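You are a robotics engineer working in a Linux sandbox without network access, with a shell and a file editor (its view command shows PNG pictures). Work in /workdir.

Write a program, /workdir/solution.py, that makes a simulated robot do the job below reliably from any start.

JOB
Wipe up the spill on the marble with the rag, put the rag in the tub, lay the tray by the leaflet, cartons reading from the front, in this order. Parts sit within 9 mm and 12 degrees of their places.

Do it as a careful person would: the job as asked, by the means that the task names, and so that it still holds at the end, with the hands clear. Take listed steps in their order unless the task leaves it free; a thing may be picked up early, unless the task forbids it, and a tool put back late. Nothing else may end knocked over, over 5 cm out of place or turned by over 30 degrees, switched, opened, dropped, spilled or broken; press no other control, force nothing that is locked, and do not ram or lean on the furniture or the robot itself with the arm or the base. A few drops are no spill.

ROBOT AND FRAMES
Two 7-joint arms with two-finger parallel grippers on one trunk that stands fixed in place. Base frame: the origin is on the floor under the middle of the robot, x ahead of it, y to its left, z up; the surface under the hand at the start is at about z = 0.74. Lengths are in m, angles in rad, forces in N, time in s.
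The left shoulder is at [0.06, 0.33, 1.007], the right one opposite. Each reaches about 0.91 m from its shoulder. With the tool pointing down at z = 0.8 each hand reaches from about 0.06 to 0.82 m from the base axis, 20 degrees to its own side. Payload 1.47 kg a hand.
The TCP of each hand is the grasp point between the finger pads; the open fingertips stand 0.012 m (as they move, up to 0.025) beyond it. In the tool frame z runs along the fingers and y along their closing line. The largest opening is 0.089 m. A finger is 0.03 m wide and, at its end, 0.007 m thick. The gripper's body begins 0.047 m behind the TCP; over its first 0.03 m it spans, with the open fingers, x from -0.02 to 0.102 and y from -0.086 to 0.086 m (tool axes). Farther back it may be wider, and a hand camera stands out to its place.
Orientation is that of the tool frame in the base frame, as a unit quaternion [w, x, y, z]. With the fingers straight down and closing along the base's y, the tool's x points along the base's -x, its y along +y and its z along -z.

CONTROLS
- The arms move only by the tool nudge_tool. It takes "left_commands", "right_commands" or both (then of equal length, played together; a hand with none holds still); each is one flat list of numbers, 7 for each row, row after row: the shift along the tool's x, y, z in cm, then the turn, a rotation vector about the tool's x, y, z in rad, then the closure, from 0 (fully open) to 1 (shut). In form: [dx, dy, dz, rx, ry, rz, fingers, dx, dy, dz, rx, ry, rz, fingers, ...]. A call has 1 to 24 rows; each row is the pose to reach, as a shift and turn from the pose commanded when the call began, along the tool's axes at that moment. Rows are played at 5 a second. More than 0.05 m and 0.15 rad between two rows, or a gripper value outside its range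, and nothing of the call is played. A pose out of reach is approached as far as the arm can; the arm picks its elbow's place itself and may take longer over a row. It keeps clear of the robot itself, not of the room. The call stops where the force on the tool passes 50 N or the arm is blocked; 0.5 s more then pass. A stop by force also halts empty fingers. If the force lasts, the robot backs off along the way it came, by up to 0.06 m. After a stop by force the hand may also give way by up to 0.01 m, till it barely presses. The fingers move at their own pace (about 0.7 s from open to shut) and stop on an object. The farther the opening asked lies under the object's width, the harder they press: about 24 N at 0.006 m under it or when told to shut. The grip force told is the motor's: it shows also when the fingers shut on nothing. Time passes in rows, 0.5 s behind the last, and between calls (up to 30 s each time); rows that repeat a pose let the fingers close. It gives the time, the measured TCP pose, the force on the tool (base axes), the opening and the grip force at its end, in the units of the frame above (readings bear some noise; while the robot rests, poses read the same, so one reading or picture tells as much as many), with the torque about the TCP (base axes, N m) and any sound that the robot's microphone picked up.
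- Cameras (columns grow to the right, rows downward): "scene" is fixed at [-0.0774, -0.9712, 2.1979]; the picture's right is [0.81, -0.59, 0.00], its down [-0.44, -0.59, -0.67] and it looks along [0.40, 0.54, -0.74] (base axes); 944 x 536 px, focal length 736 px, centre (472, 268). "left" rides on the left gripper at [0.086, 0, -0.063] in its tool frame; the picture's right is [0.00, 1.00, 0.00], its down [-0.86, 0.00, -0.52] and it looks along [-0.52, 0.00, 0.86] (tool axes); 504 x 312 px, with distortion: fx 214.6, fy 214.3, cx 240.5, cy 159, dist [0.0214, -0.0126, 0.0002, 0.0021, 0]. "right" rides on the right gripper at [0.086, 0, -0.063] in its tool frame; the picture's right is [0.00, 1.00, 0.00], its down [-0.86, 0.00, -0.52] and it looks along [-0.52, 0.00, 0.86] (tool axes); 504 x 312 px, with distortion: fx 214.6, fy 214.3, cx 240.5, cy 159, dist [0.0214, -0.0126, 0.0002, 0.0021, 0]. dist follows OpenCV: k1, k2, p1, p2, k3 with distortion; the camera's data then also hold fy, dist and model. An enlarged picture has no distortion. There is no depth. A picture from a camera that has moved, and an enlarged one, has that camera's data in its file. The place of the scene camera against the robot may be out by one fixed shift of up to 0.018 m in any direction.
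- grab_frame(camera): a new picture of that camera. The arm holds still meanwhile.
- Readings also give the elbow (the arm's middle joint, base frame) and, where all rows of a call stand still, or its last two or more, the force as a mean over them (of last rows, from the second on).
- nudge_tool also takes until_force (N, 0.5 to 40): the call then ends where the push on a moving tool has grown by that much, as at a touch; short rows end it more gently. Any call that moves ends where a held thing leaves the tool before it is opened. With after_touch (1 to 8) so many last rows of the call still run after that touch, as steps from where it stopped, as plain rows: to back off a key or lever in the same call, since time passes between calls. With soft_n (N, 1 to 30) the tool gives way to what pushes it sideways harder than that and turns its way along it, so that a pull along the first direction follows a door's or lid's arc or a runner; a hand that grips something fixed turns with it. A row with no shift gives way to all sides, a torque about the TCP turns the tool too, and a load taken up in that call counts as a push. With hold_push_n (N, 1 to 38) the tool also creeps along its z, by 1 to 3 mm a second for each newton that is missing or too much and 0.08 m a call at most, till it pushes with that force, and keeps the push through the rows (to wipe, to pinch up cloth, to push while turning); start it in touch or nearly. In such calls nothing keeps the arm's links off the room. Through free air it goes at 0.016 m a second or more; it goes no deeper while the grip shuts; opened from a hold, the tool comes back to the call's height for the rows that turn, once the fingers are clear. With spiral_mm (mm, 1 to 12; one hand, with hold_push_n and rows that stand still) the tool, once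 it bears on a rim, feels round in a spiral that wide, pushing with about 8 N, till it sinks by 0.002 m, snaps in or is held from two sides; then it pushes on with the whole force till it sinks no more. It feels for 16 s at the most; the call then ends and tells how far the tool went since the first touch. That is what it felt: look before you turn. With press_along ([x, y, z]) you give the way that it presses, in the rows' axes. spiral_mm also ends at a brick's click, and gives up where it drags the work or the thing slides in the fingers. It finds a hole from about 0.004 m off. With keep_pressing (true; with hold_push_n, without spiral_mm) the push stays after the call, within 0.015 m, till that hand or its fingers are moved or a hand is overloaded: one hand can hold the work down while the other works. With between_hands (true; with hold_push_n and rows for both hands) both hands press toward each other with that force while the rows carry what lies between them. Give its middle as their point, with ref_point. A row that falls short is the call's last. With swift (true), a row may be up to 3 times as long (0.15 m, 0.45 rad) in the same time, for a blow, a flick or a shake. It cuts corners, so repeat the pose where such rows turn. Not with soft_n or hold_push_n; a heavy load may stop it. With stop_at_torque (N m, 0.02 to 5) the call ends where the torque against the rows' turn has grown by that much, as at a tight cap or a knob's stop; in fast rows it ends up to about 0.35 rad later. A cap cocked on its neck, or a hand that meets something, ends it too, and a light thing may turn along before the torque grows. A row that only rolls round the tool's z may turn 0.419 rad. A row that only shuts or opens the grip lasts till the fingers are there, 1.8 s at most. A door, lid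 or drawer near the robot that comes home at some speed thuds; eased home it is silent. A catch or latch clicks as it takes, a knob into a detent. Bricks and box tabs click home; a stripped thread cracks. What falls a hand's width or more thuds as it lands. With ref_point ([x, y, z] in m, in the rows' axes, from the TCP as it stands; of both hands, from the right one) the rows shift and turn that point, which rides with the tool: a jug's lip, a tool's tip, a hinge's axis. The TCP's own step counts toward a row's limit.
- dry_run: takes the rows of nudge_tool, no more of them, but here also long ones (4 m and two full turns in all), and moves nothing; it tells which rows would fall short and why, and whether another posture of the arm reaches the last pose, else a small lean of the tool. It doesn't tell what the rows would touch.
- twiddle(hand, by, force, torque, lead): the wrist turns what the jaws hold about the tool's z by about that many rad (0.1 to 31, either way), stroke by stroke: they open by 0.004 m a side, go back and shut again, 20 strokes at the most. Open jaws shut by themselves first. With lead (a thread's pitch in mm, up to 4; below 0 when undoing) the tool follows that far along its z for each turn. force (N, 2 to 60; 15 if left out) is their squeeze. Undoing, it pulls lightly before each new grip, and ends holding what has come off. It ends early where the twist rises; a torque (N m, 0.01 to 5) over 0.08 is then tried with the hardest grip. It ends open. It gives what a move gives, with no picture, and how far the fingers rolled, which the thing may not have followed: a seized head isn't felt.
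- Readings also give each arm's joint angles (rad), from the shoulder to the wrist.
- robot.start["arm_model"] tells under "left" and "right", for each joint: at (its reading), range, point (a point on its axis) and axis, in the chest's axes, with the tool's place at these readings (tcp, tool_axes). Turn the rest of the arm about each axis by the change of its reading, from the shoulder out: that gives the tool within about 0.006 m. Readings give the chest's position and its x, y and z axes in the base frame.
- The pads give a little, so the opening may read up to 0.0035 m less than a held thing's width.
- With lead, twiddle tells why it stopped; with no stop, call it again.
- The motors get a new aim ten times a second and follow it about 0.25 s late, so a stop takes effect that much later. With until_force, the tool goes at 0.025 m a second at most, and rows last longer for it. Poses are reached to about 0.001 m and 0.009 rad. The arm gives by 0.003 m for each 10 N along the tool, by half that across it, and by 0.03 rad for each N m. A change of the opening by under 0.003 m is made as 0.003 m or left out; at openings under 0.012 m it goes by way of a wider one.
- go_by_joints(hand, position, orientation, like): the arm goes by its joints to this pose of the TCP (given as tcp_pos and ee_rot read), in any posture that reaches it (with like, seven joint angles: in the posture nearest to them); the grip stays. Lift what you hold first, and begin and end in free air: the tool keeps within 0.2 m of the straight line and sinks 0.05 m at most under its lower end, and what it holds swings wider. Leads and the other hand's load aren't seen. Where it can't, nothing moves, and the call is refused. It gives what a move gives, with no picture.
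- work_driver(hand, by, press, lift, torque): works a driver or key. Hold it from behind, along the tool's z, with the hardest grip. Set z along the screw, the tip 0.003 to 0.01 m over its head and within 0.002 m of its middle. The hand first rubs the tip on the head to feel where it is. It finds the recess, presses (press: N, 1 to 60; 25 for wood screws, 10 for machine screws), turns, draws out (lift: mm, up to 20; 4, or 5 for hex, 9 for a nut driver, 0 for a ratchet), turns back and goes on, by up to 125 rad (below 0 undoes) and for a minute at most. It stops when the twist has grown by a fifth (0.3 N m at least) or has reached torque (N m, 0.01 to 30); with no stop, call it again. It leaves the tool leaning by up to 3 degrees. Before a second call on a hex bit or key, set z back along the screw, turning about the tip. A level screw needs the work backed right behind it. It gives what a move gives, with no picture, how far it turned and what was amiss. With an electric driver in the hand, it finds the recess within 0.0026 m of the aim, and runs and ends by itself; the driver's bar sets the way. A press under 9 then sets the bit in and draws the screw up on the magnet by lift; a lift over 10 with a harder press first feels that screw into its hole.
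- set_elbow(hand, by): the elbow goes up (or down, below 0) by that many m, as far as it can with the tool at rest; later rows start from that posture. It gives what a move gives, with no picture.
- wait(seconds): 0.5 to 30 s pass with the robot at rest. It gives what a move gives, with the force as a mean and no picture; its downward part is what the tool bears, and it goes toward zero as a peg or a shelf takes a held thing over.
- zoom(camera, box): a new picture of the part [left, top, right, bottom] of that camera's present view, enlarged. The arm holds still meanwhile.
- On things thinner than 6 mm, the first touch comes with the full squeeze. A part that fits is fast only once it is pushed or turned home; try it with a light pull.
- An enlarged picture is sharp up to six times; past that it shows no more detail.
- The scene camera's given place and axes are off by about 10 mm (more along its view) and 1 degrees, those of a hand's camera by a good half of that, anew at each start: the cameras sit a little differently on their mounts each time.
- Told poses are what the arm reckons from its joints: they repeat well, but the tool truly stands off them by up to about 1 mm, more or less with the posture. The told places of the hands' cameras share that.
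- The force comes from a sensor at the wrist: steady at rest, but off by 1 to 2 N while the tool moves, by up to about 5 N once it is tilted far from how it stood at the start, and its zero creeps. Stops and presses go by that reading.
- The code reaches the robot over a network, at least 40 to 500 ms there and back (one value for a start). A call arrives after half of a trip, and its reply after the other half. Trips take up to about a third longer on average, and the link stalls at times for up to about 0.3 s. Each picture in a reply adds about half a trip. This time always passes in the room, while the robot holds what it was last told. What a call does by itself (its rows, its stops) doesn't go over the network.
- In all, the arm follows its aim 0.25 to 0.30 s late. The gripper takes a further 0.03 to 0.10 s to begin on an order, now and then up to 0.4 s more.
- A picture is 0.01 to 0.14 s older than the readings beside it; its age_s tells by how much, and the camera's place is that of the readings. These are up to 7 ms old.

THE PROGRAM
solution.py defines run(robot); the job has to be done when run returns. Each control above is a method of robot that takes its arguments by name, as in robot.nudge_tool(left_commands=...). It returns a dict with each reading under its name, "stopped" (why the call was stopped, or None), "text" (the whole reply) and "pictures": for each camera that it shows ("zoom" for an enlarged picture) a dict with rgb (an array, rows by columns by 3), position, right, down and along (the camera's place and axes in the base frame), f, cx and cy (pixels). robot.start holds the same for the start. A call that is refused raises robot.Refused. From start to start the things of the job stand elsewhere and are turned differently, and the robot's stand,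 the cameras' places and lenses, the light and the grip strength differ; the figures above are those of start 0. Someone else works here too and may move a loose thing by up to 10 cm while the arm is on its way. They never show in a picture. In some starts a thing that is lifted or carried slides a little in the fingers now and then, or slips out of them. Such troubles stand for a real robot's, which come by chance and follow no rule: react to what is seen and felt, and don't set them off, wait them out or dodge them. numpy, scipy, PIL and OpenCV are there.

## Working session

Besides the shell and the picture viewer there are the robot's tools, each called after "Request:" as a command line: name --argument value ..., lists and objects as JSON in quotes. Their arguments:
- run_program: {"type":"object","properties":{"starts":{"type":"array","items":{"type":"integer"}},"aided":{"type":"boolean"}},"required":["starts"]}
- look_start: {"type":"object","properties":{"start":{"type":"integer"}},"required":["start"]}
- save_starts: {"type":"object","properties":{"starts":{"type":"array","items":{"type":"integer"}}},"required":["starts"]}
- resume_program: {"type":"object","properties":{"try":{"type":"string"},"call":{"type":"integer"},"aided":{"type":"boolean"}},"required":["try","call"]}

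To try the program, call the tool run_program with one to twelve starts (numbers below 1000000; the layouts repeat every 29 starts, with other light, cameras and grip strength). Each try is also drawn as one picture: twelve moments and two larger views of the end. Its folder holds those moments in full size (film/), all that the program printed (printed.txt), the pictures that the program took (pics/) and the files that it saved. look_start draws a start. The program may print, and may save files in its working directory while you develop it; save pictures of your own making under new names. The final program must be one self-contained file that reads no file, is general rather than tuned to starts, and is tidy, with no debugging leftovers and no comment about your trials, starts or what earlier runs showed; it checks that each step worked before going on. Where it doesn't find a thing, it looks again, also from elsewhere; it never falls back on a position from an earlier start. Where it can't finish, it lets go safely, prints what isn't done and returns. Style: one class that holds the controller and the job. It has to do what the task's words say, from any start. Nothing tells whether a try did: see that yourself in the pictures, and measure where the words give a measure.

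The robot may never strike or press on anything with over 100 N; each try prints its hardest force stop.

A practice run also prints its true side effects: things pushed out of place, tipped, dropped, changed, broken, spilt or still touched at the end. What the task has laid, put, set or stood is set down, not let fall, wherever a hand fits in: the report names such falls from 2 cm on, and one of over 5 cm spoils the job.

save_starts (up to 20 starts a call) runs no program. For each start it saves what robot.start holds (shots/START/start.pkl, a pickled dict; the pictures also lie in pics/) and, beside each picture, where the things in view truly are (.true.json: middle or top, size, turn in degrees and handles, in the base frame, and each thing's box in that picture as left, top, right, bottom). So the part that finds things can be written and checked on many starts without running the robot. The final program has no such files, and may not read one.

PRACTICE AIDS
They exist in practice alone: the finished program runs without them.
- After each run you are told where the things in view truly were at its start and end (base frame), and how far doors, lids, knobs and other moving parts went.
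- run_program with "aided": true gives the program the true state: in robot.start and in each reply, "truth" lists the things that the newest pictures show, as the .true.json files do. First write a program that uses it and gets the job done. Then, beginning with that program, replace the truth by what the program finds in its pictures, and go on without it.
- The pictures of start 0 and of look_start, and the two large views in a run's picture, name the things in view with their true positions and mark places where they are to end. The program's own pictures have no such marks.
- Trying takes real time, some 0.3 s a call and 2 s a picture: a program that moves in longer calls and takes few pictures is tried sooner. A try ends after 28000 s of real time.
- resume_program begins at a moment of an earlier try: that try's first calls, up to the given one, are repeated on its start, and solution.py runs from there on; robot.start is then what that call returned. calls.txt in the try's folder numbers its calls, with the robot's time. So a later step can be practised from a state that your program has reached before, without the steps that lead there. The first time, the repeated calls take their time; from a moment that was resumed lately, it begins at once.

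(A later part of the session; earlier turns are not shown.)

```bash
cd /workdir && sed -n 1,470p src/d_job.py
```

```text
class TrayJob:
    """Works the robot and does the job. What goes wrong beyond mending raises RuntimeError."""

    def __init__(self, robot):
        self.robot = robot
        self.state = dict(robot.start)
        self.closure = {hand: 0.0 for hand in SIDE}
        self.mount = {hand: np.zeros(6) for hand in SIDE}
        self.white = {}                 # the marble's colour in each hand's camera
        self.parked = set()
        self.held = None                # the thing in a hand: hand, name, width, where it was taken, its points
        self.unmoved = None             # a part that looked amiss from close by, but then was found as before
        self.futile = []                # (part, hand, grip's number) of the picks that have left it so
        self.things = {}                # the pose in which each thing was last seen
        self.missed = set()             # things that are no longer where they were last seen
        self.spill = np.zeros((0, 3))   # points of the marble that are wet
        self.spots = block(np.arange(0.40, 0.83, 0.02), np.arange(-0.34, 0.55, 0.02), (TABLE,))
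        self.bare = np.zeros(len(self.spots), bool)     # which of the spots were seen to be marble

    # ---- moving

    def call(self, control, **arguments):
        reply = getattr(self.robot, control)(**arguments)
        self.state.update(reply)
        return reply

    def tool(self, hand):
        matrix = frame(self.state[hand + "_tcp_pos"])
        matrix[:3, :3] = Rotation.from_quat(np.roll(self.state[hand + "_ee_rot"], -1)).as_matrix()
        return matrix

    def pose(self, hand):
        return unwound(hand, tool_pose(self.tool(hand)))

    def opening(self, hand):
        return self.state[hand + "_opening"]

    def play(self, hand, poses, closures=None, **options):
        """Runs the tool through the poses (or 4 x 4 frames), a row each; gives the reason if it was stopped."""
        closures = closures or [self.closure[hand]] * len(poses)
        self.parked.discard(hand)
        for first in range(0, len(poses), 24):
            inverse, rows = np.linalg.inv(self.tool(hand)), []
            for pose, closure in zip(poses[first:first + 24], closures[first:]):
                change = inverse @ (pose if pose.ndim == 2 else tool_frame(pose))
                rows += [*change[:3, 3] * 100, *Rotation.from_matrix(change[:3, :3]).as_rotvec(), closure]
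            self.closure[hand] = rows[-1]
            stopped = self.call("nudge_tool", **{hand + "_commands": [float(x) for x in rows]}, **options)["stopped"]
            if self.held and (self.opening(self.held.hand) < self.held.least or "left the tool" in (stopped or "")):
                self.held.least = np.inf
                raise RuntimeError(f"the {self.held.name} slipped out of the hand")
            if stopped:
                return stopped
        return None

    def glide(self, hand, corners, step=0.04, turn=0.11, **options):
        """Goes straight from corner to corner, easing into each; gives the reason if it was stopped."""
        poses = [self.pose(hand)]
        for corner in corners:
            corner = unwound(hand, corner)
            if abs(corner - poses[-1]).max() > 2e-4:
                leg = between(poses[-1], corner, step, turn)
                poses += [(poses[-1] + leg[0]) / 2] + leg[:-1] + [0.8 * corner + 0.2 * ([poses[-1]] + leg)[-2], corner]
        while len(poses) > 1:
            stopped = self.play(hand, poses[1:23], **options)
            if stopped:
                return stopped
            if len(poses) > 23 and self.miss(hand, poses[22]) > 0.008:
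                return "out of reach"
            poses = poses[22:]
        return None

    def miss(self, hand, pose):
        """How far the tool is from a pose; a turn counts by what it does 0.1 m away."""
        change = np.linalg.inv(self.tool(hand)) @ tool_frame(pose)
        return max(np.linalg.norm(change[:3, 3]), 0.1 * Rotation.from_matrix(change[:3, :3]).magnitude())

    def swing(self, hand, pose):
        """Goes to a pose high over the table by the joints, into the posture with the elbow up; False if refused."""
        like = [-SIDE[hand] * bearing(hand, pose), 0.2, 0, 1.8, 0, 1.1, SIDE[hand] * sway(hand, pose)]
        turn = np.roll(Rotation.from_matrix(tool_frame(pose)[:3, :3]).as_quat(), 1)
        self.parked.discard(hand)
        try:
            self.call("go_by_joints", hand=hand, position=pose[:3].tolist(), orientation=turn.tolist(),
                      like=[float(q) for q in like])
        except self.robot.Refused:
            return False
        return self.miss(hand, pose) < 0.005

    def station(self, hand, pose):
        """Goes to a pose high over the table."""
        if not self.swing(hand, pose):
            self.glide(hand, [pose])

    def park(self, hand):
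        if hand not in self.parked:
            self.travel(hand, np.array([0.38, 0.48 * SIDE[hand], 1.06, PI, 0.0]), alone=False)
            self.parked.add(hand)

    def obstacles(self, *left_out):
        return {name: pose for name, pose in self.things.items()
                if name not in left_out and not (self.held and name == self.held.name)}

    def hand_points(self, hand):
        """Points on the hand and on what it holds, in the tool frame."""
        points = gripper_points(self.opening(hand))
        if self.held and self.held.hand == hand:
            points = np.r_[points, self.held.points]
        return points

    def untwist(self, hand):
        """Brings an empty hand up in front of the robot, and its arm into the usual posture."""
        home, here = np.array([0.42, 0.25 * SIDE[hand], 1.05, PI, 0.0]), self.pose(hand)
        self.glide(hand, find_route(hand, here, home, self.hand_points(hand), self.obstacles())
                   or [raised(here, max(0.0, 0.95 - here[2]))])
        self.station(hand, home)

    def travel(self, hand, goal, alone=True):
        """Takes the tool to a pose, clear of all things and with the other arm out of the way."""
        if alone:
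            self.park("left" if hand == "right" else "right")
        for attempt in range(3):
            joints = self.state[hand + "_joint angles"]
            route = find_route(hand, self.pose(hand), goal, self.hand_points(hand), self.obstacles())
            if not self.held and (route is None or attempt == 2 or abs(joints[2]) > 1.3 or abs(joints[4]) > 2.7):
                self.untwist(hand)
                route = find_route(hand, self.pose(hand), goal, self.hand_points(hand), self.obstacles())
            if route is None:
                break
            stopped = self.glide(hand, route, step=0.03 if self.held else 0.04)
            if not stopped and 0.0015 < self.miss(hand, goal) < 0.02:
                self.glide(hand, [goal])
            if self.miss(hand, goal) < 0.004:
                return
        raise RuntimeError(f"the {hand} hand found no way to {np.round(goal[:3], 2)}")

    def jaws(self, hand, opening):
        self.play(hand, [self.pose(hand)], [float(np.clip(1 - opening / WIDEST, 0, 1))])

    def lower(self, hand, pose, force=3.0, step=0.003):
        """Goes gently to a pose below the tool; True if something was touched on the way."""
        return bool(self.play(hand, between(self.pose(hand), unwound(hand, pose), step), until_force=force))

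    def rise(self, hand, by):
        return self.glide(hand, [raised(self.pose(hand), by)], step=0.025)

    def release(self):
        """Opens the hand and lifts it off what it held."""
        held, self.held = self.held, None
        thing = self.tool(held.hand) @ held.pose
        self.things[held.name] = thing if held.name in PLACES else resting(held.name, thing[:2, 3], yaw_of(thing))
        self.jaws(held.hand, held.width + {"rag": 0.04, "tray": 0.011}.get(held.name, 0.005))
        self.rise(held.hand, 0.09)

    def let_go(self):
        """Sets what is in the hand down where it was taken, else right here; what has slipped out counts as missed."""
        held = self.held
        for back in (True, False):
            if held and held.name != "tray" and self.opening(held.hand) >= held.least:
                try:
                    if back:
                        self.travel(held.hand, raised(held.origin, held.lift))
                    self.lower(held.hand, raised(self.pose(held.hand), TABLE + 0.015 - self.pose(held.hand)[2]))
                    break
                except RuntimeError as trouble:
                    print(trouble)
        if held:
            self.release()
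            self.things[held.name] = resting(held.name, self.things[held.name][:2, 3], yaw_of(self.things[held.name]))
            self.missed.add(held.name)

    # ---- seeing

    def develop(self, hand, picture):
        """Makes a view of a picture: the camera's mount corrected, the fingers masked out, the colours added."""
        view = remount(straighten(picture), self.mount[hand])
        view.hand = hand
        margin = max(2, round(view.f / 100))
        for piece in finger_blocks(self.opening(hand)):
            view.valid &= ~morph(painted(view, apply(self.tool(hand), piece)), cv2.MORPH_DILATE, margin)
        if self.held and self.held.name == "rag":
            cloth = colour_mask(add_colours(view, self.white[hand]), "rag", 2)
            view.valid &= ~morph(cloth, cv2.MORPH_DILATE, margin + 2)
        return add_colours(view, self.white[hand]) if hand in self.white else view

    def snap(self, hand):
        return self.develop(hand, self.call("grab_frame", camera=hand)["pictures"][hand])

    def zoom(self, view, points):
        """An enlarged view round these points, by the camera that took the view and has not moved since."""
        pixels, size = project(view, points), np.array(view.rgb.shape[1::-1])
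        part = max((np.ptp(pixels, axis=0) * 1.35 + 16) / size)
        if part > 0.8:
            return view
        box = size * max(part, 0.25)
        corner = np.clip((pixels.min(0) + pixels.max(0) - box) / 2, 0, size - box)
        reply = self.call("zoom", camera=view.hand, box=[int(v) for v in (*corner, *corner + box)])
        return self.develop(view.hand, reply["pictures"]["zoom"])

    def within(self, name, xy, margin=0.0):
        """Whether a spot lies within the footprint of a thing."""
        if name not in self.things:
            return False
        x, y, _ = apply(np.linalg.inv(self.things[name]), (xy[0], xy[1], self.things[name][2, 3]))
        return footprint_distance(KIND[name], x, y) < margin

    def floor_at(self, xy):
        return TABLE + TRAY_FLOOR * (self.within("tray", xy) or self.within("tub", xy))

    def on_table(self, view, point):
        """False for a point off the working part of the table, or one that is only a picture on the leaflet."""
        if "leaflet" in self.things:
            line = np.linspace(view.position, point, 60)
            if distance("leaflet", self.things["leaflet"], line).min() < -0.005:
                return False
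        return 0.28 < point[0] < 1.05 and -0.65 < point[1] < 0.8

    def propped(self, view, name, pose):
        """Fits a part anew if it can't lie flat where it is seen, as on a rim; gives the sightings that come of it."""
        things = {other: known for other, known in self.obstacles(name).items() if other not in self.missed}
        rest = settled(name, pose, things, view.position)
        if abs(rest[2, 3] - pose[2, 3]) < 0.002:
            return []
        rest, agreement = refit(view, name, settled(name, refit(view, name, rest)[0], things, view.position))
        return [(rest, agreement + (0.04 if rest[2, 3] < pose[2, 3] + 0.012 else 0.08))]

    def sightings(self, view, name, least):
        """The poses in which a view may show a thing, as (pose, agreement), best first."""
        found = []
        if KIND[name] in LOGO and name in self.things and share_seen(view, extent(name, self.things[name])) > 0.5:
            found.append(sight_carton(view, name, self.things[name]))
        for level in range(3):
            for pose, agreement in SIGHT[KIND[name]](view, name, level, self.floor_at):
                on_tub = KIND[name] in LOGO and self.within("tub", pose[:2, 3], 0.01)
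                if self.on_table(view, pose[:3, 3]) and not on_tub:
                    found.append((pose, agreement))
            if any(agreement > 0.93 for _, agreement in found):
                break
        for pose, agreement in distinct(found, 0.002)[:4]:
            if name in PLACES and agreement > 0.2:
                found += self.propped(view, name, pose)
        return distinct([sighting for sighting in found if sighting[1] > least], 0.03)

    def measure(self, view, name):
        """The pose of a thing that an enlarged view shows plainly, a carton's with its print; else None."""
        for pose, _ in self.sightings(view, name, 0.7 if KIND[name] in LOGO else 0.84):
            if share_seen(view, extent(name, pose)) < (0.75 if name in ("tray", "tub") else 0.9):
                continue
            if KIND[name] in LOGO:
                pose = read_print(view, name, pose)
            elif name == "tray":
                ahead = yaw_of(self.things[name]) if name in self.things else FRONT
                pose = resting(name, pose[:2, 3], ahead + wrap(yaw_of(pose) - ahead, PI))
            if pose is not None:
                return pose
        return None

    def locate(self, view, name):
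        """Measures a thing in an enlarged part of the view and notes its pose; False if it isn't plain to see."""
        known = self.things.get(name)
        tumbled = KIND[name] == "long" and known is not None and (name in self.missed or roll_of(name, known))
        guesses = [pose for pose, _ in self.sightings(view, name, 0.3 if tumbled else 0.45)[:2]]
        if known is not None and name not in self.missed and all(gap(known, guess) > 0.02 for guess in guesses):
            guesses.append(known)
        for guess in guesses:
            if share_seen(view, extent(name, guess)) < 0.75:
                continue
            close = self.zoom(view, extent(name, guess))
            pose = self.measure(close, name)
            if tumbled and (pose is None or roll_of(name, pose)):
                rolled = sight_rolled(close, name, guess, self.floor_at(guess[:2, 3]))
                pose = pose if rolled is None else rolled
            if pose is not None:
                self.things[name] = pose
                self.missed.discard(name)
                return True
        return False

    def backing(self, view, name):
        """The part of a thing that shows its colour, as far as it is in view and not under the rag."""
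        area = painted(view, apply(self.things[name], HULL[KIND[name]])) & view.valid
        if name != "rag":
            area &= ~colour_mask(view, "rag")
        return colour_mask(view, name, 2)[area].mean() if area.sum() > 20 else 1.0

    def refresh(self, view, *left_out):
        """Notices the things in a view that are no longer where they were."""
        for name, known in self.obstacles("leaflet", *left_out).items():
            slack = {"rag": 0.025}.get(name, 0.008) + 0.015 * np.linalg.norm(known[:3, 3] - view.position)
            seen = [pose for pose, _ in self.sightings(view, name, 0.8) if share_seen(view, extent(name, pose)) > 0.85]
            if seen and all(gap(pose, known) > slack for pose in seen) and self.locate(view, name):
                continue
            if not seen and share_seen(view, extent(name, known)) > 0.9 and self.backing(view, name) < 0.05:
                self.missed.add(name)

    def views_of(self, target, reach, hand=None):
        """Takes a hand's camera to one place after another from which it sees a point; yields the views."""
        hands = [self.held.hand] if self.held else [hand] if hand else sorted(
            SIDE, key=lambda h: np.linalg.norm(target - SHOULDER[h]) + 0.15 * (h in self.parked))
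        for hand in hands:
            for pose in viewpoints(hand, np.asarray(target), reach, 0.6 if self.held else 0.0):
                tools = frames([pose])
                points = carried(tools, self.hand_points(hand))
                if (np.isfinite(strain(hand, tools)[0]) and points[..., 2].min() > TABLE + 0.075
                        and clearance(points, self.obstacles())[0] > 0.025):
                    try:
                        self.travel(hand, pose)
                    except RuntimeError:
                        if self.held:
                            raise
                        continue
                    if not self.held and self.opening(hand) < 0.08:
                        self.jaws(hand, WIDEST)
                    yield self.snap(hand)

    def look_at(self, name, hand=None, tries=4):
        """Looks for a thing where it was last seen, from several sides if need be; gives the view that showed it."""
        reach = 0.36 if self.held else {"tray": 0.32, "tub": 0.3, "long": 0.27, "rag": 0.27}.get(KIND[name], 0.24)
        for view in itertools.islice(self.views_of(self.things[name][:3, 3], reach, hand), tries):
            self.refresh(view, name)
            if self.locate(view, name):
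                return view
        return None

    def find(self, name, hand=None):
        """Measures a thing anew, searching the whole table if it has to; gives the view that showed it."""
        view = self.look_at(name, hand) if name in self.things else None
        if view:
            return view
        self.missed.add(name)
        for y, x in itertools.product((0.1, 0.4, -0.25), (0.5, 0.72)):
            for view in itertools.islice(self.views_of(np.array([x, y, TABLE]), 0.42), 2):
                if self.locate(view, name):
                    return self.look_at(name, hand) or view
        raise RuntimeError(f"the {name} is nowhere to be seen")

    def find_missed(self):
        for name in sorted(self.missed):
            if name in self.missed:
                self.find(name)

    def survey(self):
        """Sets up both hands' cameras on the marble and finds all things."""
        self.station("right", np.array([0.38, -0.48, 1.06, PI, 0.0]))
        self.parked.add("right")
        views = []
        for hand, y in (("left", 0.25), ("right", -0.2)):
            self.park("left" if hand == "right" else "right")
            views += self.set_up_camera(hand, y)
            if "leaflet" not in self.things:
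                self.look_for_leaflet(views, hand, y)
            for name in KIND:
                if name not in self.things and name != "leaflet":
                    self.locate(views[-1], name)
        for view in views:
            self.bare |= sample(morph(view.valid & (view.saturation < 0.08) & (view.shade > 0.6), cv2.MORPH_ERODE, 3),
                                project(view, self.spots)) > 0.9
        for name in KIND.keys() - self.things.keys():
            hints = [(agreement * share_seen(view, extent(name, pose)), pose)
                     for view in views for pose, agreement in self.sightings(view, name, 0.3)]
            if hints:
                self.things[name] = max(hints, key=lambda hint: hint[0])[1]
            self.missed.add(name)
        self.find_missed()
        self.spill = max((self.wet_points(view, 0.4, largest=True) for view in views), key=len)

    def view_from(self, hand, camera, yaw, lean):
        pose = np.array([0, 0, 0, yaw, lean], float)
        pose[:3] = camera - apply(tool_frame(pose), CAMERA)
        self.station(hand, pose)
        return self.snap(hand)

    def set_up_camera(self, hand, y):
        """Learns how a hand's camera sits and how it shows colours; gives the views that it took for that."""
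        views = []
        for stations in (((0.45, 0, 1.06, 0.5), (0.46, -0.1, 1.1, 1), (0.46, 0.12, 1.1, 1), (0.45, 0, 1.06, 1.5)),
                         ((0.42, 0.08, 1.04, 1.25), (0.42, -0.08, 1.04, 0.75))):
            views += [self.view_from(hand, (x, y + dy, z), turn * PI, 0.3) for x, dy, z, turn in stations]
            views.append(self.view_from(hand, (0.7, y, 1.2), PI, 0.55))
            white = marble_colour(views)
            mount, left_over = calibrate([add_colours(view, white) for view in views], (0.5, y))
            if left_over < 0.0006:
                self.mount[hand], self.white[hand] = mount, white
                return [remount(view, mount) for view in views]
        raise RuntimeError(f"the {hand} camera's pictures of the marble do not agree")

    def look_for_leaflet(self, views, hand, y):
        for shift in (-0.2, 0.15, None):
            pose = find_leaflet(views[-1:])
            if pose is not None:
                self.things["leaflet"] = pose
                return
            if shift is None:
                raise RuntimeError("the leaflet is nowhere to be seen")
            views.append(self.view_from(hand, (0.62, y + shift, 1.2), PI, 0.8))

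    def wet_points(self, view, saturation, largest=False):
        """Points of the marble, 4 mm apart, that a view shows in the spill's colour."""
        hue, spread, _ = COLOUR["spill"]
        mask = view.valid & (abs(wrap(view.hue - hue, 360)) < spread + 4) & (view.saturation > saturation)
        for name, pose in self.obstacles("leaflet").items():
            mask &= ~morph(painted(view, extent(name, pose)), cv2.MORPH_DILATE, 1 + int(4 * millimetre(view, pose)))
        found = []
        for blob in blobs(morph(mask, cv2.MORPH_OPEN, 1), 12):
            points = np.unique(np.round(unproject(view, pixels_of(filled(blob)), TABLE) / 0.004), axis=0) * 0.004
            if self.on_table(view, points.mean(0)) and np.ptp(points, axis=0).max() < 0.25:
                found.append(points)
        if largest:
            found = sorted(found, key=len)[-1:]
        return np.concatenate(found + [np.zeros((0, 3))])

    # ---- moving things

    def plan(self, name, start, goals, things):
        """The best hand and grip to take a thing from start to one of the goals; None if there is none."""
        best = None
        for hand in SIDE:
            taking, picks = grip_costs(hand, name, start, things)
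            taking += [np.inf if grip.steep and not lying(start) else
                       grip.cost + 0.5 * (hand in self.parked) + 2 * self.futile.count((name, hand, k))
                       for k, grip in enumerate(GRIPS[KIND[name]])]
            for goal in goals if np.isfinite(taking).any() else ():
                leaving, places = grip_costs(hand, name, goal, things)
                k = (taking + leaving).argmin()
                if taking[k] + leaving[k] < (best.cost if best else np.inf):
                    best = SimpleNamespace(cost=taking[k] + leaving[k], hand=hand, grip=GRIPS[KIND[name]][k],
                                           number=k, pick=picks[k], place=places[k], goal=goal)
        return best

    def free_spots(self, name, keep_out):
        """Spots of dry marble with room for a thing and the fingers, away from the points in keep_out."""
        room = np.full(len(self.spots), 0.15)
        for other, pose in self.obstacles(name).items():
            x, y, _ = apply(np.linalg.inv(frame(pose[:3, 3], yaw_of(pose))), self.spots).T
            room = np.minimum(room, footprint_distance(KIND[other], x, y) - 0.03 * (other == "leaflet" or lying(pose)))
        for point in np.r_[keep_out, self.spill[::5]]:
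            room = np.minimum(room, np.linalg.norm(self.spots[:, :2] - point[:2], axis=1))
        room -= np.linalg.norm(SIZE[KIND[name]][:2]) / 2
        free = self.bare & (room > 0.025)
        return self.spots[free], room[free]

    def plan_aside(self, name, goal, keep_out):
        """A plan that sets a thing on a free spot, if it can be on one from where it then gets to its goal."""
        start, things = self.things[name], self.obstacles(name)
        spots, room = self.free_spots(name, keep_out)
        apart = np.linalg.norm(spots[:, None, :2] - np.array([start[:2, 3], goal[:2, 3], (0.45, 0.05)]), axis=2)
        costs = apart @ (1, 1, 2) - 5 * np.minimum(room, 0.06)
        if on_side(name, start):
            return self.plan_tipping(name, spots[np.argsort(costs)])
        tried, plans = [], []
        for spot in spots[np.argsort(costs)]:
            if len(tried) < 8 and all(np.linalg.norm(spot - other) > 0.06 for other in tried):
                tried.append(spot)
                yaws = (0,) if KIND[name] == "bottle" else np.arange(8) * PI / 4
                stops = [(resting(name, spot, yaw), 0) for yaw in yaws]
                if KIND[name] == "bottle" and lying(start):
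                    stops += [(frame((*spot[:2], TABLE + 0.0115), yaw, PI / 2), 20) for yaw in np.arange(4) * PI / 2]
                for stop, extra in stops:
                    first = self.plan(name, start, [stop], things)
                    if first and lying(stop):
                        second = self.plan(name, stop, [resting(name, spot)], things)
                    else:
                        second = first and self.plan(name, stop, [goal], things)
                    if first:
                        plans.append((first.cost + extra + (second.cost if second else 30) + 0.3 * len(tried), first))
                if plans and min(cost for cost, _ in plans) < 8:
                    break
        return min(plans, key=lambda plan: plan[0])[1] if plans else None
```

```bash
cd /workdir && sed -n 471,933p src/d_job.py
```

```text
    def plan_tipping(self, name, spots):
        """A plan that takes a long carton, lying on its side, to one of the spots with room to tip it over there."""
        start, things = self.things[name], self.obstacles(name)
        for spot, yaw in itertools.product(spots[::3][:12], yaw_of(start) + np.arange(8) * PI / 4):
            stop = frame((*spot[:2], TABLE + SIZE["long"][1] / 2), yaw) @ about_x(roll_of(name, start))
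            plan = self.plan(name, start, [stop], things)
            if plan:
                tools = tipping(stop, TIPPED) @ tool_frame(plan.place)
                swept = carried(tools, gripper_points(0.03))
                if strain(plan.hand, tools).max() < 0.6 and clearance(swept, things).min() > 0.012:
                    return plan
        return None

    def approachable(self, name, pose, *gone):
        """Whether a hand can get its fingers round a part in this pose, once the things named are gone."""
        things = self.obstacles(name, *gone)
        return any(np.isfinite(grip_costs(hand, name, pose, things)[0]).any() for hand in SIDE)

    def in_the_way(self, name, goal):
        """A loose part that lies on a thing's goal, or keeps the fingers from the thing or the goal."""
        others = [other for other in self.obstacles(name) if other in PLACES]

        def room(other, pose):
            return distance(other, self.things[other], rim_points(name, pose, 0.004)).min()

        for other in others:
            if room(other, goal) < 0.003 or gap(goal, self.things[other]) < 0.02:
                return other
        for pose in (self.things[name], goal):
            if not self.approachable(name, pose):
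                near = sorted(others, key=lambda other: room(other, pose))
                return next((other for other in near[:4] if self.approachable(name, pose, other)), near[0])
        return None

    def plan_drag(self, name):
        """How to draw a part into the open with the fingertips on its top: (hand, tool pose, shift), or None."""
        pose, things = self.things[name], self.obstacles(name)
        points, leaning = extent(name, pose), bool(roll_of(name, pose))
        top, level = (*pose[:2, 3], points[:, 2].max()), pose
        if leaning:
            top = points[points[:, 2].argsort()[-2:]].mean(0)
            level = resting(name, pose[:2, 3], yaw_of(pose), self.floor_at(pose[:2, 3]))
        for reach, angle in block((0.015, 0.03, 0.05), yaw_of(pose) + np.array([2, 6, 0, 4, 1, 3, 5, 7]) * PI / 4):
            track = np.linspace((0, 0, 0), (reach * np.cos(angle), reach * np.sin(angle), 0), 6)[:, None]
            room, end = clearance(rim_points(name, pose, 0.004) + track, things), frame(track[-1, 0]) @ level
            if room.min() < min(room[0] - 0.001, 0.003) or not self.approachable(name, end):
                continue
            if leaning and clearance(rim_points(name, end, 0.004), things) < 0.002:
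                continue
            for lean, hand, yaw in itertools.product((0, 0.25, 0.45, 0.65), SIDE, PI + np.array([0, 0.8, -0.8])):
                tool = frame(top, yaw, PI + lean) @ frame((0.015 * (lean > 0), 0, -tip_length(0)))
                tools = np.array([frame(shift) @ tool for shift in (*track[:, 0], (0, 0, 0.09))])
                if strain(hand, tools).max() < 1 and clearance(carried(tools, gripper_points(0)), things).min() > 0.004:
                    return hand, tool_pose(tool), np.r_[track[-1, 0, :2], -0.003 * leaning, 0, 0]
        return None

    def drag_free(self, name):
        """Draws a part that is wedged in, or leans, to where it can be gripped; False if there is no need or no way."""
        pose = self.things[name]
        level = lying(pose) if KIND[name] == "bottle" else flat(name, pose)
        leaning = roll_of(name, pose) and not on_side(name, pose)
        plan = (leaning or level and not self.approachable(name, pose)) and self.plan_drag(name)
        if not plan:
            return False
        hand, press, shift = plan
        self.travel(hand, raised(press, 0.09))
        if self.still_there(hand, name) is not None:
            self.jaws(hand, 0.0)
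            self.glide(hand, [raised(press, 0.012)], step=0.02)
            if self.lower(hand, raised(press, -0.006), step=0.0015):
                press = raised(self.pose(hand), -0.001)
                self.play(hand, [press] + between(press, press + shift, 0.004))
            self.rise(hand, 0.09)
        self.look_over([name])
        self.unmoved = name if gap(self.things[name], pose) < 0.004 else None
        return True

    def still_there(self, hand, name):
        """Looks from close by whether a thing is where it was seen; gives its pose as now measured, else None."""
        view, known = self.snap(hand), self.things[name]
        if name in PLACES:
            if name == self.unmoved and KIND[name] in LOGO:         # by its edges alone: glare can wash its colour out
                pose, agreement = fit_edges(view, name, known)
            else:
                pose, agreement = refit(view, name, known)
            if agreement > 0.72 and gap(pose, known) < 0.006 and abs(wrap(yaw_of(pose) - yaw_of(known))) < 0.1:
                return pose
        if (name not in PLACES or name == self.unmoved) and self.backing(view, name) > 0.3:
            return known
        return None

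    def pick(self, name, plan):
        """Takes a thing as planned; False if it isn't there or isn't caught."""
        hand, grip, known = plan.hand, plan.grip, self.things[name]
        self.travel(hand, raised(plan.pick, 0.09))
        now = self.still_there(hand, name)
        if now is None:
            return False
        grasp = plan.pick + np.r_[(now - known)[:2, 3] * 0.6 * flat(name, known), 0, 0, 0]
        sides, things = np.arange(0.0025, 0.0086, 0.0005), self.obstacles(name)
        room = [clearance(carried(frames([grasp]), gripper_points(grip.width + 2 * side)), things)[0] + 0.002
                for side in sides]
        self.jaws(hand, grip.width + 2 * sides[np.argmax(np.minimum(sides, room))])
        top = extent(name, known)[:, 2].max() + tip_length(grip.width) + 0.015 * np.sin(abs(grasp[4])) + 0.006
        self.glide(hand, [raised(grasp, top - grasp[2])], step=0.02)
        if self.still_there(hand, name) is not None:
            self.lower(hand, grasp, force=4, step=0.004)
            if self.miss(hand, grasp) < 0.005:
                self.jaws(hand, max(0.0, grip.width - 0.008))
                if abs(self.opening(hand) - grip.width + 0.001) < 0.004:
                    inside, slide = np.linalg.inv(grip.tool), SLIDE[KIND[name]]
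                    points = np.r_[rim_points(name, inside), rim_points(name, inside @ frame((0, 0, 0.01 - slide)))]
                    self.held = SimpleNamespace(hand=hand, name=name, width=grip.width, least=grip.width - 0.0065,
                                                pose=inside, origin=grasp, lift=max(0.034, slide + 0.004),
                                                points=points)
                    return True
                self.jaws(hand, max(self.opening(hand), grip.width) + 0.006)
        self.rise(hand, 0.09)
        return False

    def put(self, plan):
        """Carries the part in the hand to the plan's goal and sets it down there."""
        hand, place, slide = plan.hand, plan.place, SLIDE[KIND[self.held.name]]
        self.rise(hand, self.held.lift)
        self.travel(hand, raised(place, self.held.lift))
        self.glide(hand, [raised(place, max(0.024, slide + 0.004))], step=0.02)
        if not self.lower(hand, raised(place, 0.004), step=0.004):
            self.lower(hand, raised(place, -0.008), step=0.0015)
        if self.pose(hand)[2] > place[2] + slide and self.within("tray", plan.goal[:2, 3]):
            self.rise(hand, 0.02)
            raise RuntimeError(f"the {self.held.name} met something above its place")
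        if on_side(self.held.name, plan.goal):
            self.tip_over(plan.goal)
        else:
            self.release()

    def tip_over(self, pose):
        """Tips the carton in the hand, set down on its side in this pose, onto its back and draws the fingers out."""
        held, self.held = self.held, None
        upright, back = self.tool(held.hand), frame((0, 0, -0.05))
        self.play(held.hand, tipping(pose, TIPPED) @ upright)
        tools = tipping(pose, np.arcsin(abs(self.tool(held.hand)[2, 1]))) @ upright
        way_out = [tools[-1] @ frame((0, 0, -by)) for by in (0, 0, 0, 0.005, 0.015, 0.03)] + list(tools[::-1] @ back)
        self.play(held.hand, way_out, [1 - (held.width + 0.008) / WIDEST] * len(way_out))
        self.things[held.name] = resting(held.name, apply(pose, (0, 0, -0.023)), yaw_of(pose))
        self.missed.add(held.name)
        self.rise(held.hand, 0.05)

    def look_over(self, names):
        """Measures these parts; those on the tray together with it, from one place as far as it can."""
        on_tray = [name for name in names if self.within("tray", self.things[name][:2, 3], 0.03)]
        view = self.find("tray") if on_tray else None
        for name in [name for name in names if not (name in on_tray and self.locate(view, name))]:
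            self.find(name)

    def carry_out(self, name, plan):
        """Moves a part as planned and sees where it ends, and after a mishap also how things lie on the tray."""
        before, names = self.things[name], [name]
        try:
            if self.pick(name, plan):
                self.put(plan)
        except RuntimeError as trouble:
            print(trouble)
            self.let_go()
            laid = [other for other in PLACES if other != name and self.within("tray", self.things[other][:2, 3])]
            names = laid + names
        self.look_over(names)
        self.unmoved = name if gap(self.things[name], before) < 0.004 else None
        self.futile = self.futile + [(name, plan.hand, plan.number)] if self.unmoved else []

    def place_of(self, name):
        tray = self.things["tray"]
        return resting(name, apply(tray, (*PLACES[name], 0)), yaw_of(tray), TABLE + TRAY_FLOOR)

    def sits(self, name, shift, turn):
        pose, place = self.things[name], self.place_of(name)
        straight = KIND[name] == "bottle" or abs(wrap(yaw_of(pose) - yaw_of(place))) < np.radians(turn)
        return name not in self.missed and gap(pose, place) < shift and straight and flat(name, pose)

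    def set_aside(self, name, keep_out):
        """Moves a part to a free spot, away from the points in keep_out."""
        self.find(name)
        for _ in range(5):
            if self.drag_free(name):
                continue
            plan = self.plan_aside(name, self.place_of(name), keep_out)
            if plan is None:
                break
            self.carry_out(name, plan)
            if gap(self.things[name], plan.goal) < 0.015:
                return
        raise RuntimeError(f"the {name} could not be moved out of the way")

    def lay(self, name):
        """Brings a part to its place on the tray."""
        self.find_missed()
        self.look_over([name])
        for attempt in range(10):
            if self.sits(name, *((0.004, 4) if attempt < 4 else (0.007, 9))):
                return
            self.find_missed()
            if attempt % 3 < 2 and self.drag_free(name):
                continue
            goal = self.place_of(name)
            blocker = self.in_the_way(name, goal)
            if blocker:
                self.set_aside(blocker, np.r_[rim_points(name, goal), rim_points(name, self.things[name])])
                self.look_over([name])
                continue
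            plan = self.plan(name, self.things[name], [goal], self.obstacles(name))
            if plan is None or not flat(name, self.things[name]):
                plan = self.plan_aside(name, goal, np.zeros((0, 3))) or plan
            if plan is None:
                break
            self.carry_out(name, plan)
        raise RuntimeError(f"the {name} could not be brought to its place")

    # ---- the rag

    def plan_pinch(self, view):
        """The hand and the tool pose to pinch the rag: near its middle, with nothing else between the fingers."""
        rag, things = self.things["rag"], self.obstacles("rag")
        errands = np.r_[[rag[:3, 3], self.things["tub"][:3, 3]], self.spill]
        hand = min(SIDE, key=lambda h: np.linalg.norm(errands - SHOULDER[h], axis=1).max())
        swept = np.concatenate([gripper_points(opening) for opening in np.linspace(0, 0.075, 5)])
        bite = block((-0.012, 0.012), np.linspace(-0.03, 0.03, 7), (0.008,))
        cloth, yaw = colour_mask(view, "rag", 2), PI + wrap(yaw_of(rag), PI / 2)
        choices = block(*[np.arange(-4, 5) * 0.01] * 2, np.arange(-6, 7) * PI / 12, (0, 0.25, 0.5))
        costs = 40 * np.hypot(*choices.T[:2]) + abs(wrap(choices[:, 2], PI / 2)) + abs(choices[:, 2:]) @ (0.1, 3)
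        for dx, dy, turn, lean in choices[np.argsort(costs)]:
            pose = np.array([rag[0, 3] + dx, rag[1, 3] + dy, TABLE + 0.02, yaw + turn, lean])
            tools = frames([pose, raised(pose, 0.12)])
            on_rag = sample(cloth, project(view, apply(tools[0], bite))).mean() > 0.7
            if on_rag and np.isfinite(strain(hand, tools)).all() and clearance(apply(tools[0], swept), things) > 0.006:
                return hand, pose
        raise RuntimeError("the rag lies where the fingers can't get at it")

    def take_rag(self):
        """Pinches the rag up."""
        for attempt in range(6):
            view = self.find("rag")
            least = self.backing(view, "rag") * (0.75 if attempt < 3 else 0.4)
            hand, pose = self.plan_pinch(view)
            self.travel(hand, raised(pose, 0.1))
            self.jaws(hand, 0.075)
            if self.backing(self.snap(hand), "rag") < least:
                continue
            self.glide(hand, [raised(pose, 0.035)], step=0.02)
            if self.backing(self.snap(hand), "rag") < least:
                continue
            self.lower(hand, raised(pose, -0.008), force=4, step=0.004)
            self.play(hand, [self.pose(hand)] * 6, hold_push_n=6)
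            self.play(hand, [self.pose(hand)] * 10, list(np.minimum(np.linspace(0.25, 1.35, 10), 1)), hold_push_n=6)
            self.rise(hand, 0.12)
            if self.opening(hand) > 0.002:
                hanging = block(np.linspace(-0.07, 0.07, 9), np.linspace(-0.055, 0.055, 7), (0.0, 0.04, 0.08))
                self.held = SimpleNamespace(hand=hand, name="rag", width=0.02, least=0.002, pose=np.eye(4), origin=pose,
                                            lift=0.12, points=hanging)
                return
        raise RuntimeError("the rag could not be picked up")

    def look_at_spill(self, saturation):
        """Measures what there is of the spill; the view must show all of where it was."""
        middle = (self.spill.min(0) + self.spill.max(0)) / 2
        area = middle + circle(np.linalg.norm(self.spill - middle, axis=1).max() + 0.025, 0)
        for view in self.views_of(middle, 0.36 if self.held else 0.28):
            if share_seen(view, area) > 0.98:
                self.refresh(view)
                points = self.wet_points(self.zoom(view, area), saturation)
                return points[np.linalg.norm(points - middle, axis=1) < 0.12]
        raise RuntimeError("the spill can't be seen from anywhere")

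    def rub(self, points):
        """Wipes twice over these points, in lanes side by side, with the rag in the hand."""
        hand = self.held.hand
        low, high = points[:, 0].min(), points[:, 0].max()
        lanes = max(2, int(np.ceil((high - low) / 0.028)))
        track = []
        for k, x in enumerate(low + (np.arange(lanes) + 0.5) * (high - low) / lanes):
            near = points[abs(points[:, 0] - x) < max(0.022, abs(points[:, 0] - x).min() + 0.001), 1]
            ys = np.arange(near.min() - 0.008, near.max() + 0.014, 0.012)
            poses = np.array([(x, y, TABLE + 0.03, PI, 0) for y in ys[::(-1) ** k]])
            room = clearance(carried(frames(poses), gripper_points(0.02)), self.obstacles())
            track += list(poses[room >= min(0.015, room.max())])
        self.travel(hand, raised(track[0], 0.1))
        self.glide(hand, [raised(track[0], 0.03)], step=0.02)
        self.lower(hand, raised(track[0], -0.005), force=4, step=0.004)
        track += track[::-1]
        track = [pose for a, b in zip(track, track[1:]) for pose in between(a, b, 0.015)]
        for first in range(0, len(track), 24):
            height = self.pose(hand)[2]
            self.play(hand, [raised(pose, height - pose[2]) for pose in track[first:first + 24]], hold_push_n=8)
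        self.rise(hand, 0.1)

    def clear_for_wiping(self):
        """Moves the parts that the rag could brush against."""
        for _ in range(2 * len(PLACES)):
            self.find_missed()
            zone = np.concatenate([self.spill[::3] + shift for shift in block((-0.04, 0.04), (-0.03, 0.03), (0,))])
            near = [name for name in PLACES if distance(name, self.things[name], zone).min() < 0.035]
            if not near:
                return
            self.set_aside(near[0], np.r_[zone[::4], self.tray_sweep()])

    def wipe(self):
        if not len(self.spill):
            raise RuntimeError("the spill is nowhere to be seen")
        self.clear_for_wiping()
        self.spill = wet = self.look_at_spill(0.25)
        for _ in range(7):
            try:
                if not self.held:
                    self.clear_for_wiping()
                    self.take_rag()
                self.rub(wet)
                wet = self.look_at_spill(0.13)
            except RuntimeError as trouble:
                print(trouble)
                self.let_go()
            if len(wet) < 3:
                self.spill = np.zeros((0, 3))
                return
        raise RuntimeError("the marble is still wet")

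    def rag_in_tub(self):
        if not self.locate(self.find("tub"), "rag"):
            self.find("rag")
        return self.within("tub", self.things["rag"][:2, 3], -0.05)

    def stow_rag(self):
        for _ in range(4):
            try:
                if not self.held:
                    self.take_rag()
                hand = self.held.hand
                self.find("tub", hand)
                middle, yaw = (*self.things["tub"][:2, 3], TABLE + 0.02), yaw_of(self.things["tub"])
                poses = [tool_pose(frame(middle, yaw + turn, PI + lean) @ frame((0, 0, -0.025)))
                         for lean, turn in itertools.product((0, 0.2, 0.4, 0.6), np.arange(4) * PI / 2)]
                costs = strain(hand, frames([raised(pose, 0.12) for pose in poses])) + [pose[4] for pose in poses]
                pose = poses[costs.argmin()]
                self.travel(hand, raised(pose, 0.11))
                self.glide(hand, [raised(pose, 0.03)], step=0.015)
                self.lower(hand, raised(pose, -0.015), step=0.004)
                self.release()
            except RuntimeError as trouble:
                print(trouble)
                self.let_go()
            if self.rag_in_tub():
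                return
        raise RuntimeError("the rag could not be put in the tub")

    # ---- the tray

    def tray_skew(self):
        return wrap(yaw_of(self.things["tray"]) - FRONT, PI)

    def tray_sweep(self):
        """Points round the room that the tray needs to be turned square, if it isn't."""
        if abs(self.tray_skew()) < SKEW:
            return np.zeros((0, 3))
        return self.things["tray"][:3, 3] + np.r_[circle(0.16, 0), circle(0.12, 0)]

    def plan_tray(self):
        """How to slide the tray square to the robot: the cheapest way, with the parts that must first be moved."""
        tray, things = self.things["tray"], self.obstacles("tray", "rag")
        feet = {name: rim_points(name, pose, 0.02) for name, pose in things.items()}
        start = np.array([*tray[:2, 3], yaw_of(tray)])

        def room(track, points):
            x, y = np.moveaxis(points[None, :, :2] - track[:, None, :2], -1, 0)
            c, s = np.cos(track[:, 2:]), np.sin(track[:, 2:])
            return footprint_distance("tray", c * x + s * y, c * y - s * x).min(1)

        ways = []
        turns = [turn for turn in -self.tray_skew() + np.array([0, PI, -PI]) if abs(turn) < 2.0]
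        for dx, dy, turn, shift_first in block(*[np.arange(-6, 7) * 0.015] * 2, turns, (False, True)):
            end = start + (dx, dy, turn)
            corners = [start, start + (dx, dy, 0), end] if shift_first else [start, end]
            track = np.concatenate([np.linspace(a, b, 14) for a, b in zip(corners, corners[1:])])
            if track[:, 0].min() < min(0.49, start[0]) or end[0] > 0.66:
                continue
            rooms = {name: room(track, points) for name, points in feet.items()}
            blockers = [name for name, r in rooms.items() if r.min() < min(0.008, r[0] - 0.001)]
            tight = sum(max(0.0, 0.025 - r[-1]) for name, r in rooms.items() if name not in blockers)
            if all(name in PLACES for name in blockers):
                remote = np.hypot(*end[:2] - (0.56, 0.1))
                cost = 5 * len(blockers) + 20 * np.hypot(dx, dy) + abs(turn) + 60 * tight + 8 * remote
                ways.append((cost, corners, track, blockers))
        for _, corners, track, blockers in sorted(ways, key=lambda way: way[0])[:40]:
            poses = np.array([resting("tray", step, step[2]) for step in track])
            others, best = self.obstacles("tray", *blockers), (np.inf,)
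            for hand, grip in itertools.product(SIDE, GRIPS["tray"]):
                tools = poses @ grip.tool
                cost = grip.cost + max(strain(hand, tools).max(), strain(hand, frame((0, 0, 0.09)) @ tools).max())
                if cost < best[0] and clearance(carried(tools, gripper_points(0.022)), others).min() > 0.003:
                    best = (cost, hand, grip)
            if len(best) > 1:
                return SimpleNamespace(hand=best[1], grip=best[2], pick=tool_pose(tray @ best[2].tool), track=poses,
                                       blockers=blockers)
        return None

    def square_tray(self):
        """Turns the tray, if need be, so that a long side faces the robot and is its front."""
        for _ in range(8):
            self.find_missed()
            self.find("tray")
            plan = self.plan_tray() if abs(self.tray_skew()) > SKEW else None
            if plan is None:
                break
            if plan.blockers:
                swept = np.concatenate([rim_points("tray", pose, 0.04) for pose in plan.track[::3]])
                self.set_aside(plan.blockers[0], swept)
            elif self.pick("tray", plan):
                self.slide_tray(plan)
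        if abs(self.tray_skew()) > PI / 4:
            raise RuntimeError("the tray could not be turned to face the front")
        self.things["tray"] = resting("tray", self.things["tray"][:2, 3], FRONT + self.tray_skew())

    def slide_tray(self, plan):
        poses = [self.pose(plan.hand)]
        for pose in plan.track:
            poses += between(poses[-1], unwound(plan.hand, tool_pose(pose @ plan.grip.tool)), 0.015, 0.08)
        try:
            self.play(plan.hand, poses[1:])
        except RuntimeError as trouble:
            print(trouble)
        self.release()

    def lay_tray(self):
        """Lays the parts in the leaflet's order, then looks the whole over and mends what is amiss."""
        self.square_tray()
        amiss = list(PLACES)
        for turn in range(4):
            for name in amiss:
                self.lay(name)
                print(f"the {name} is in its place")
            self.look_over(PLACES)
            amiss = [name for name in PLACES if not self.sits(name, *((0.005, 6) if turn == 0 else (0.007, 9)))]
            if not amiss:
                return
        raise RuntimeError("still out of place: " + ", ".join(amiss))

    def run(self):
        steps = [("finding the things", self.survey), ("wiping up the spill", self.wipe),
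                 ("putting the rag in the tub", self.stow_rag), ("laying the tray", self.lay_tray)]
        try:
            while steps:
                steps[0][1]()
                print("done:", steps.pop(0)[0])
        except Exception as trouble:
            print(f"stopped, because {trouble}; not done:", ", ".join(title for title, _ in steps))
        try:
            self.let_go()
            for hand in SIDE:
                self.park(hand)
        except Exception as trouble:
            print(f"the hands are not parked, because {trouble}")


def run(robot):
    TrayJob(robot).run()
```

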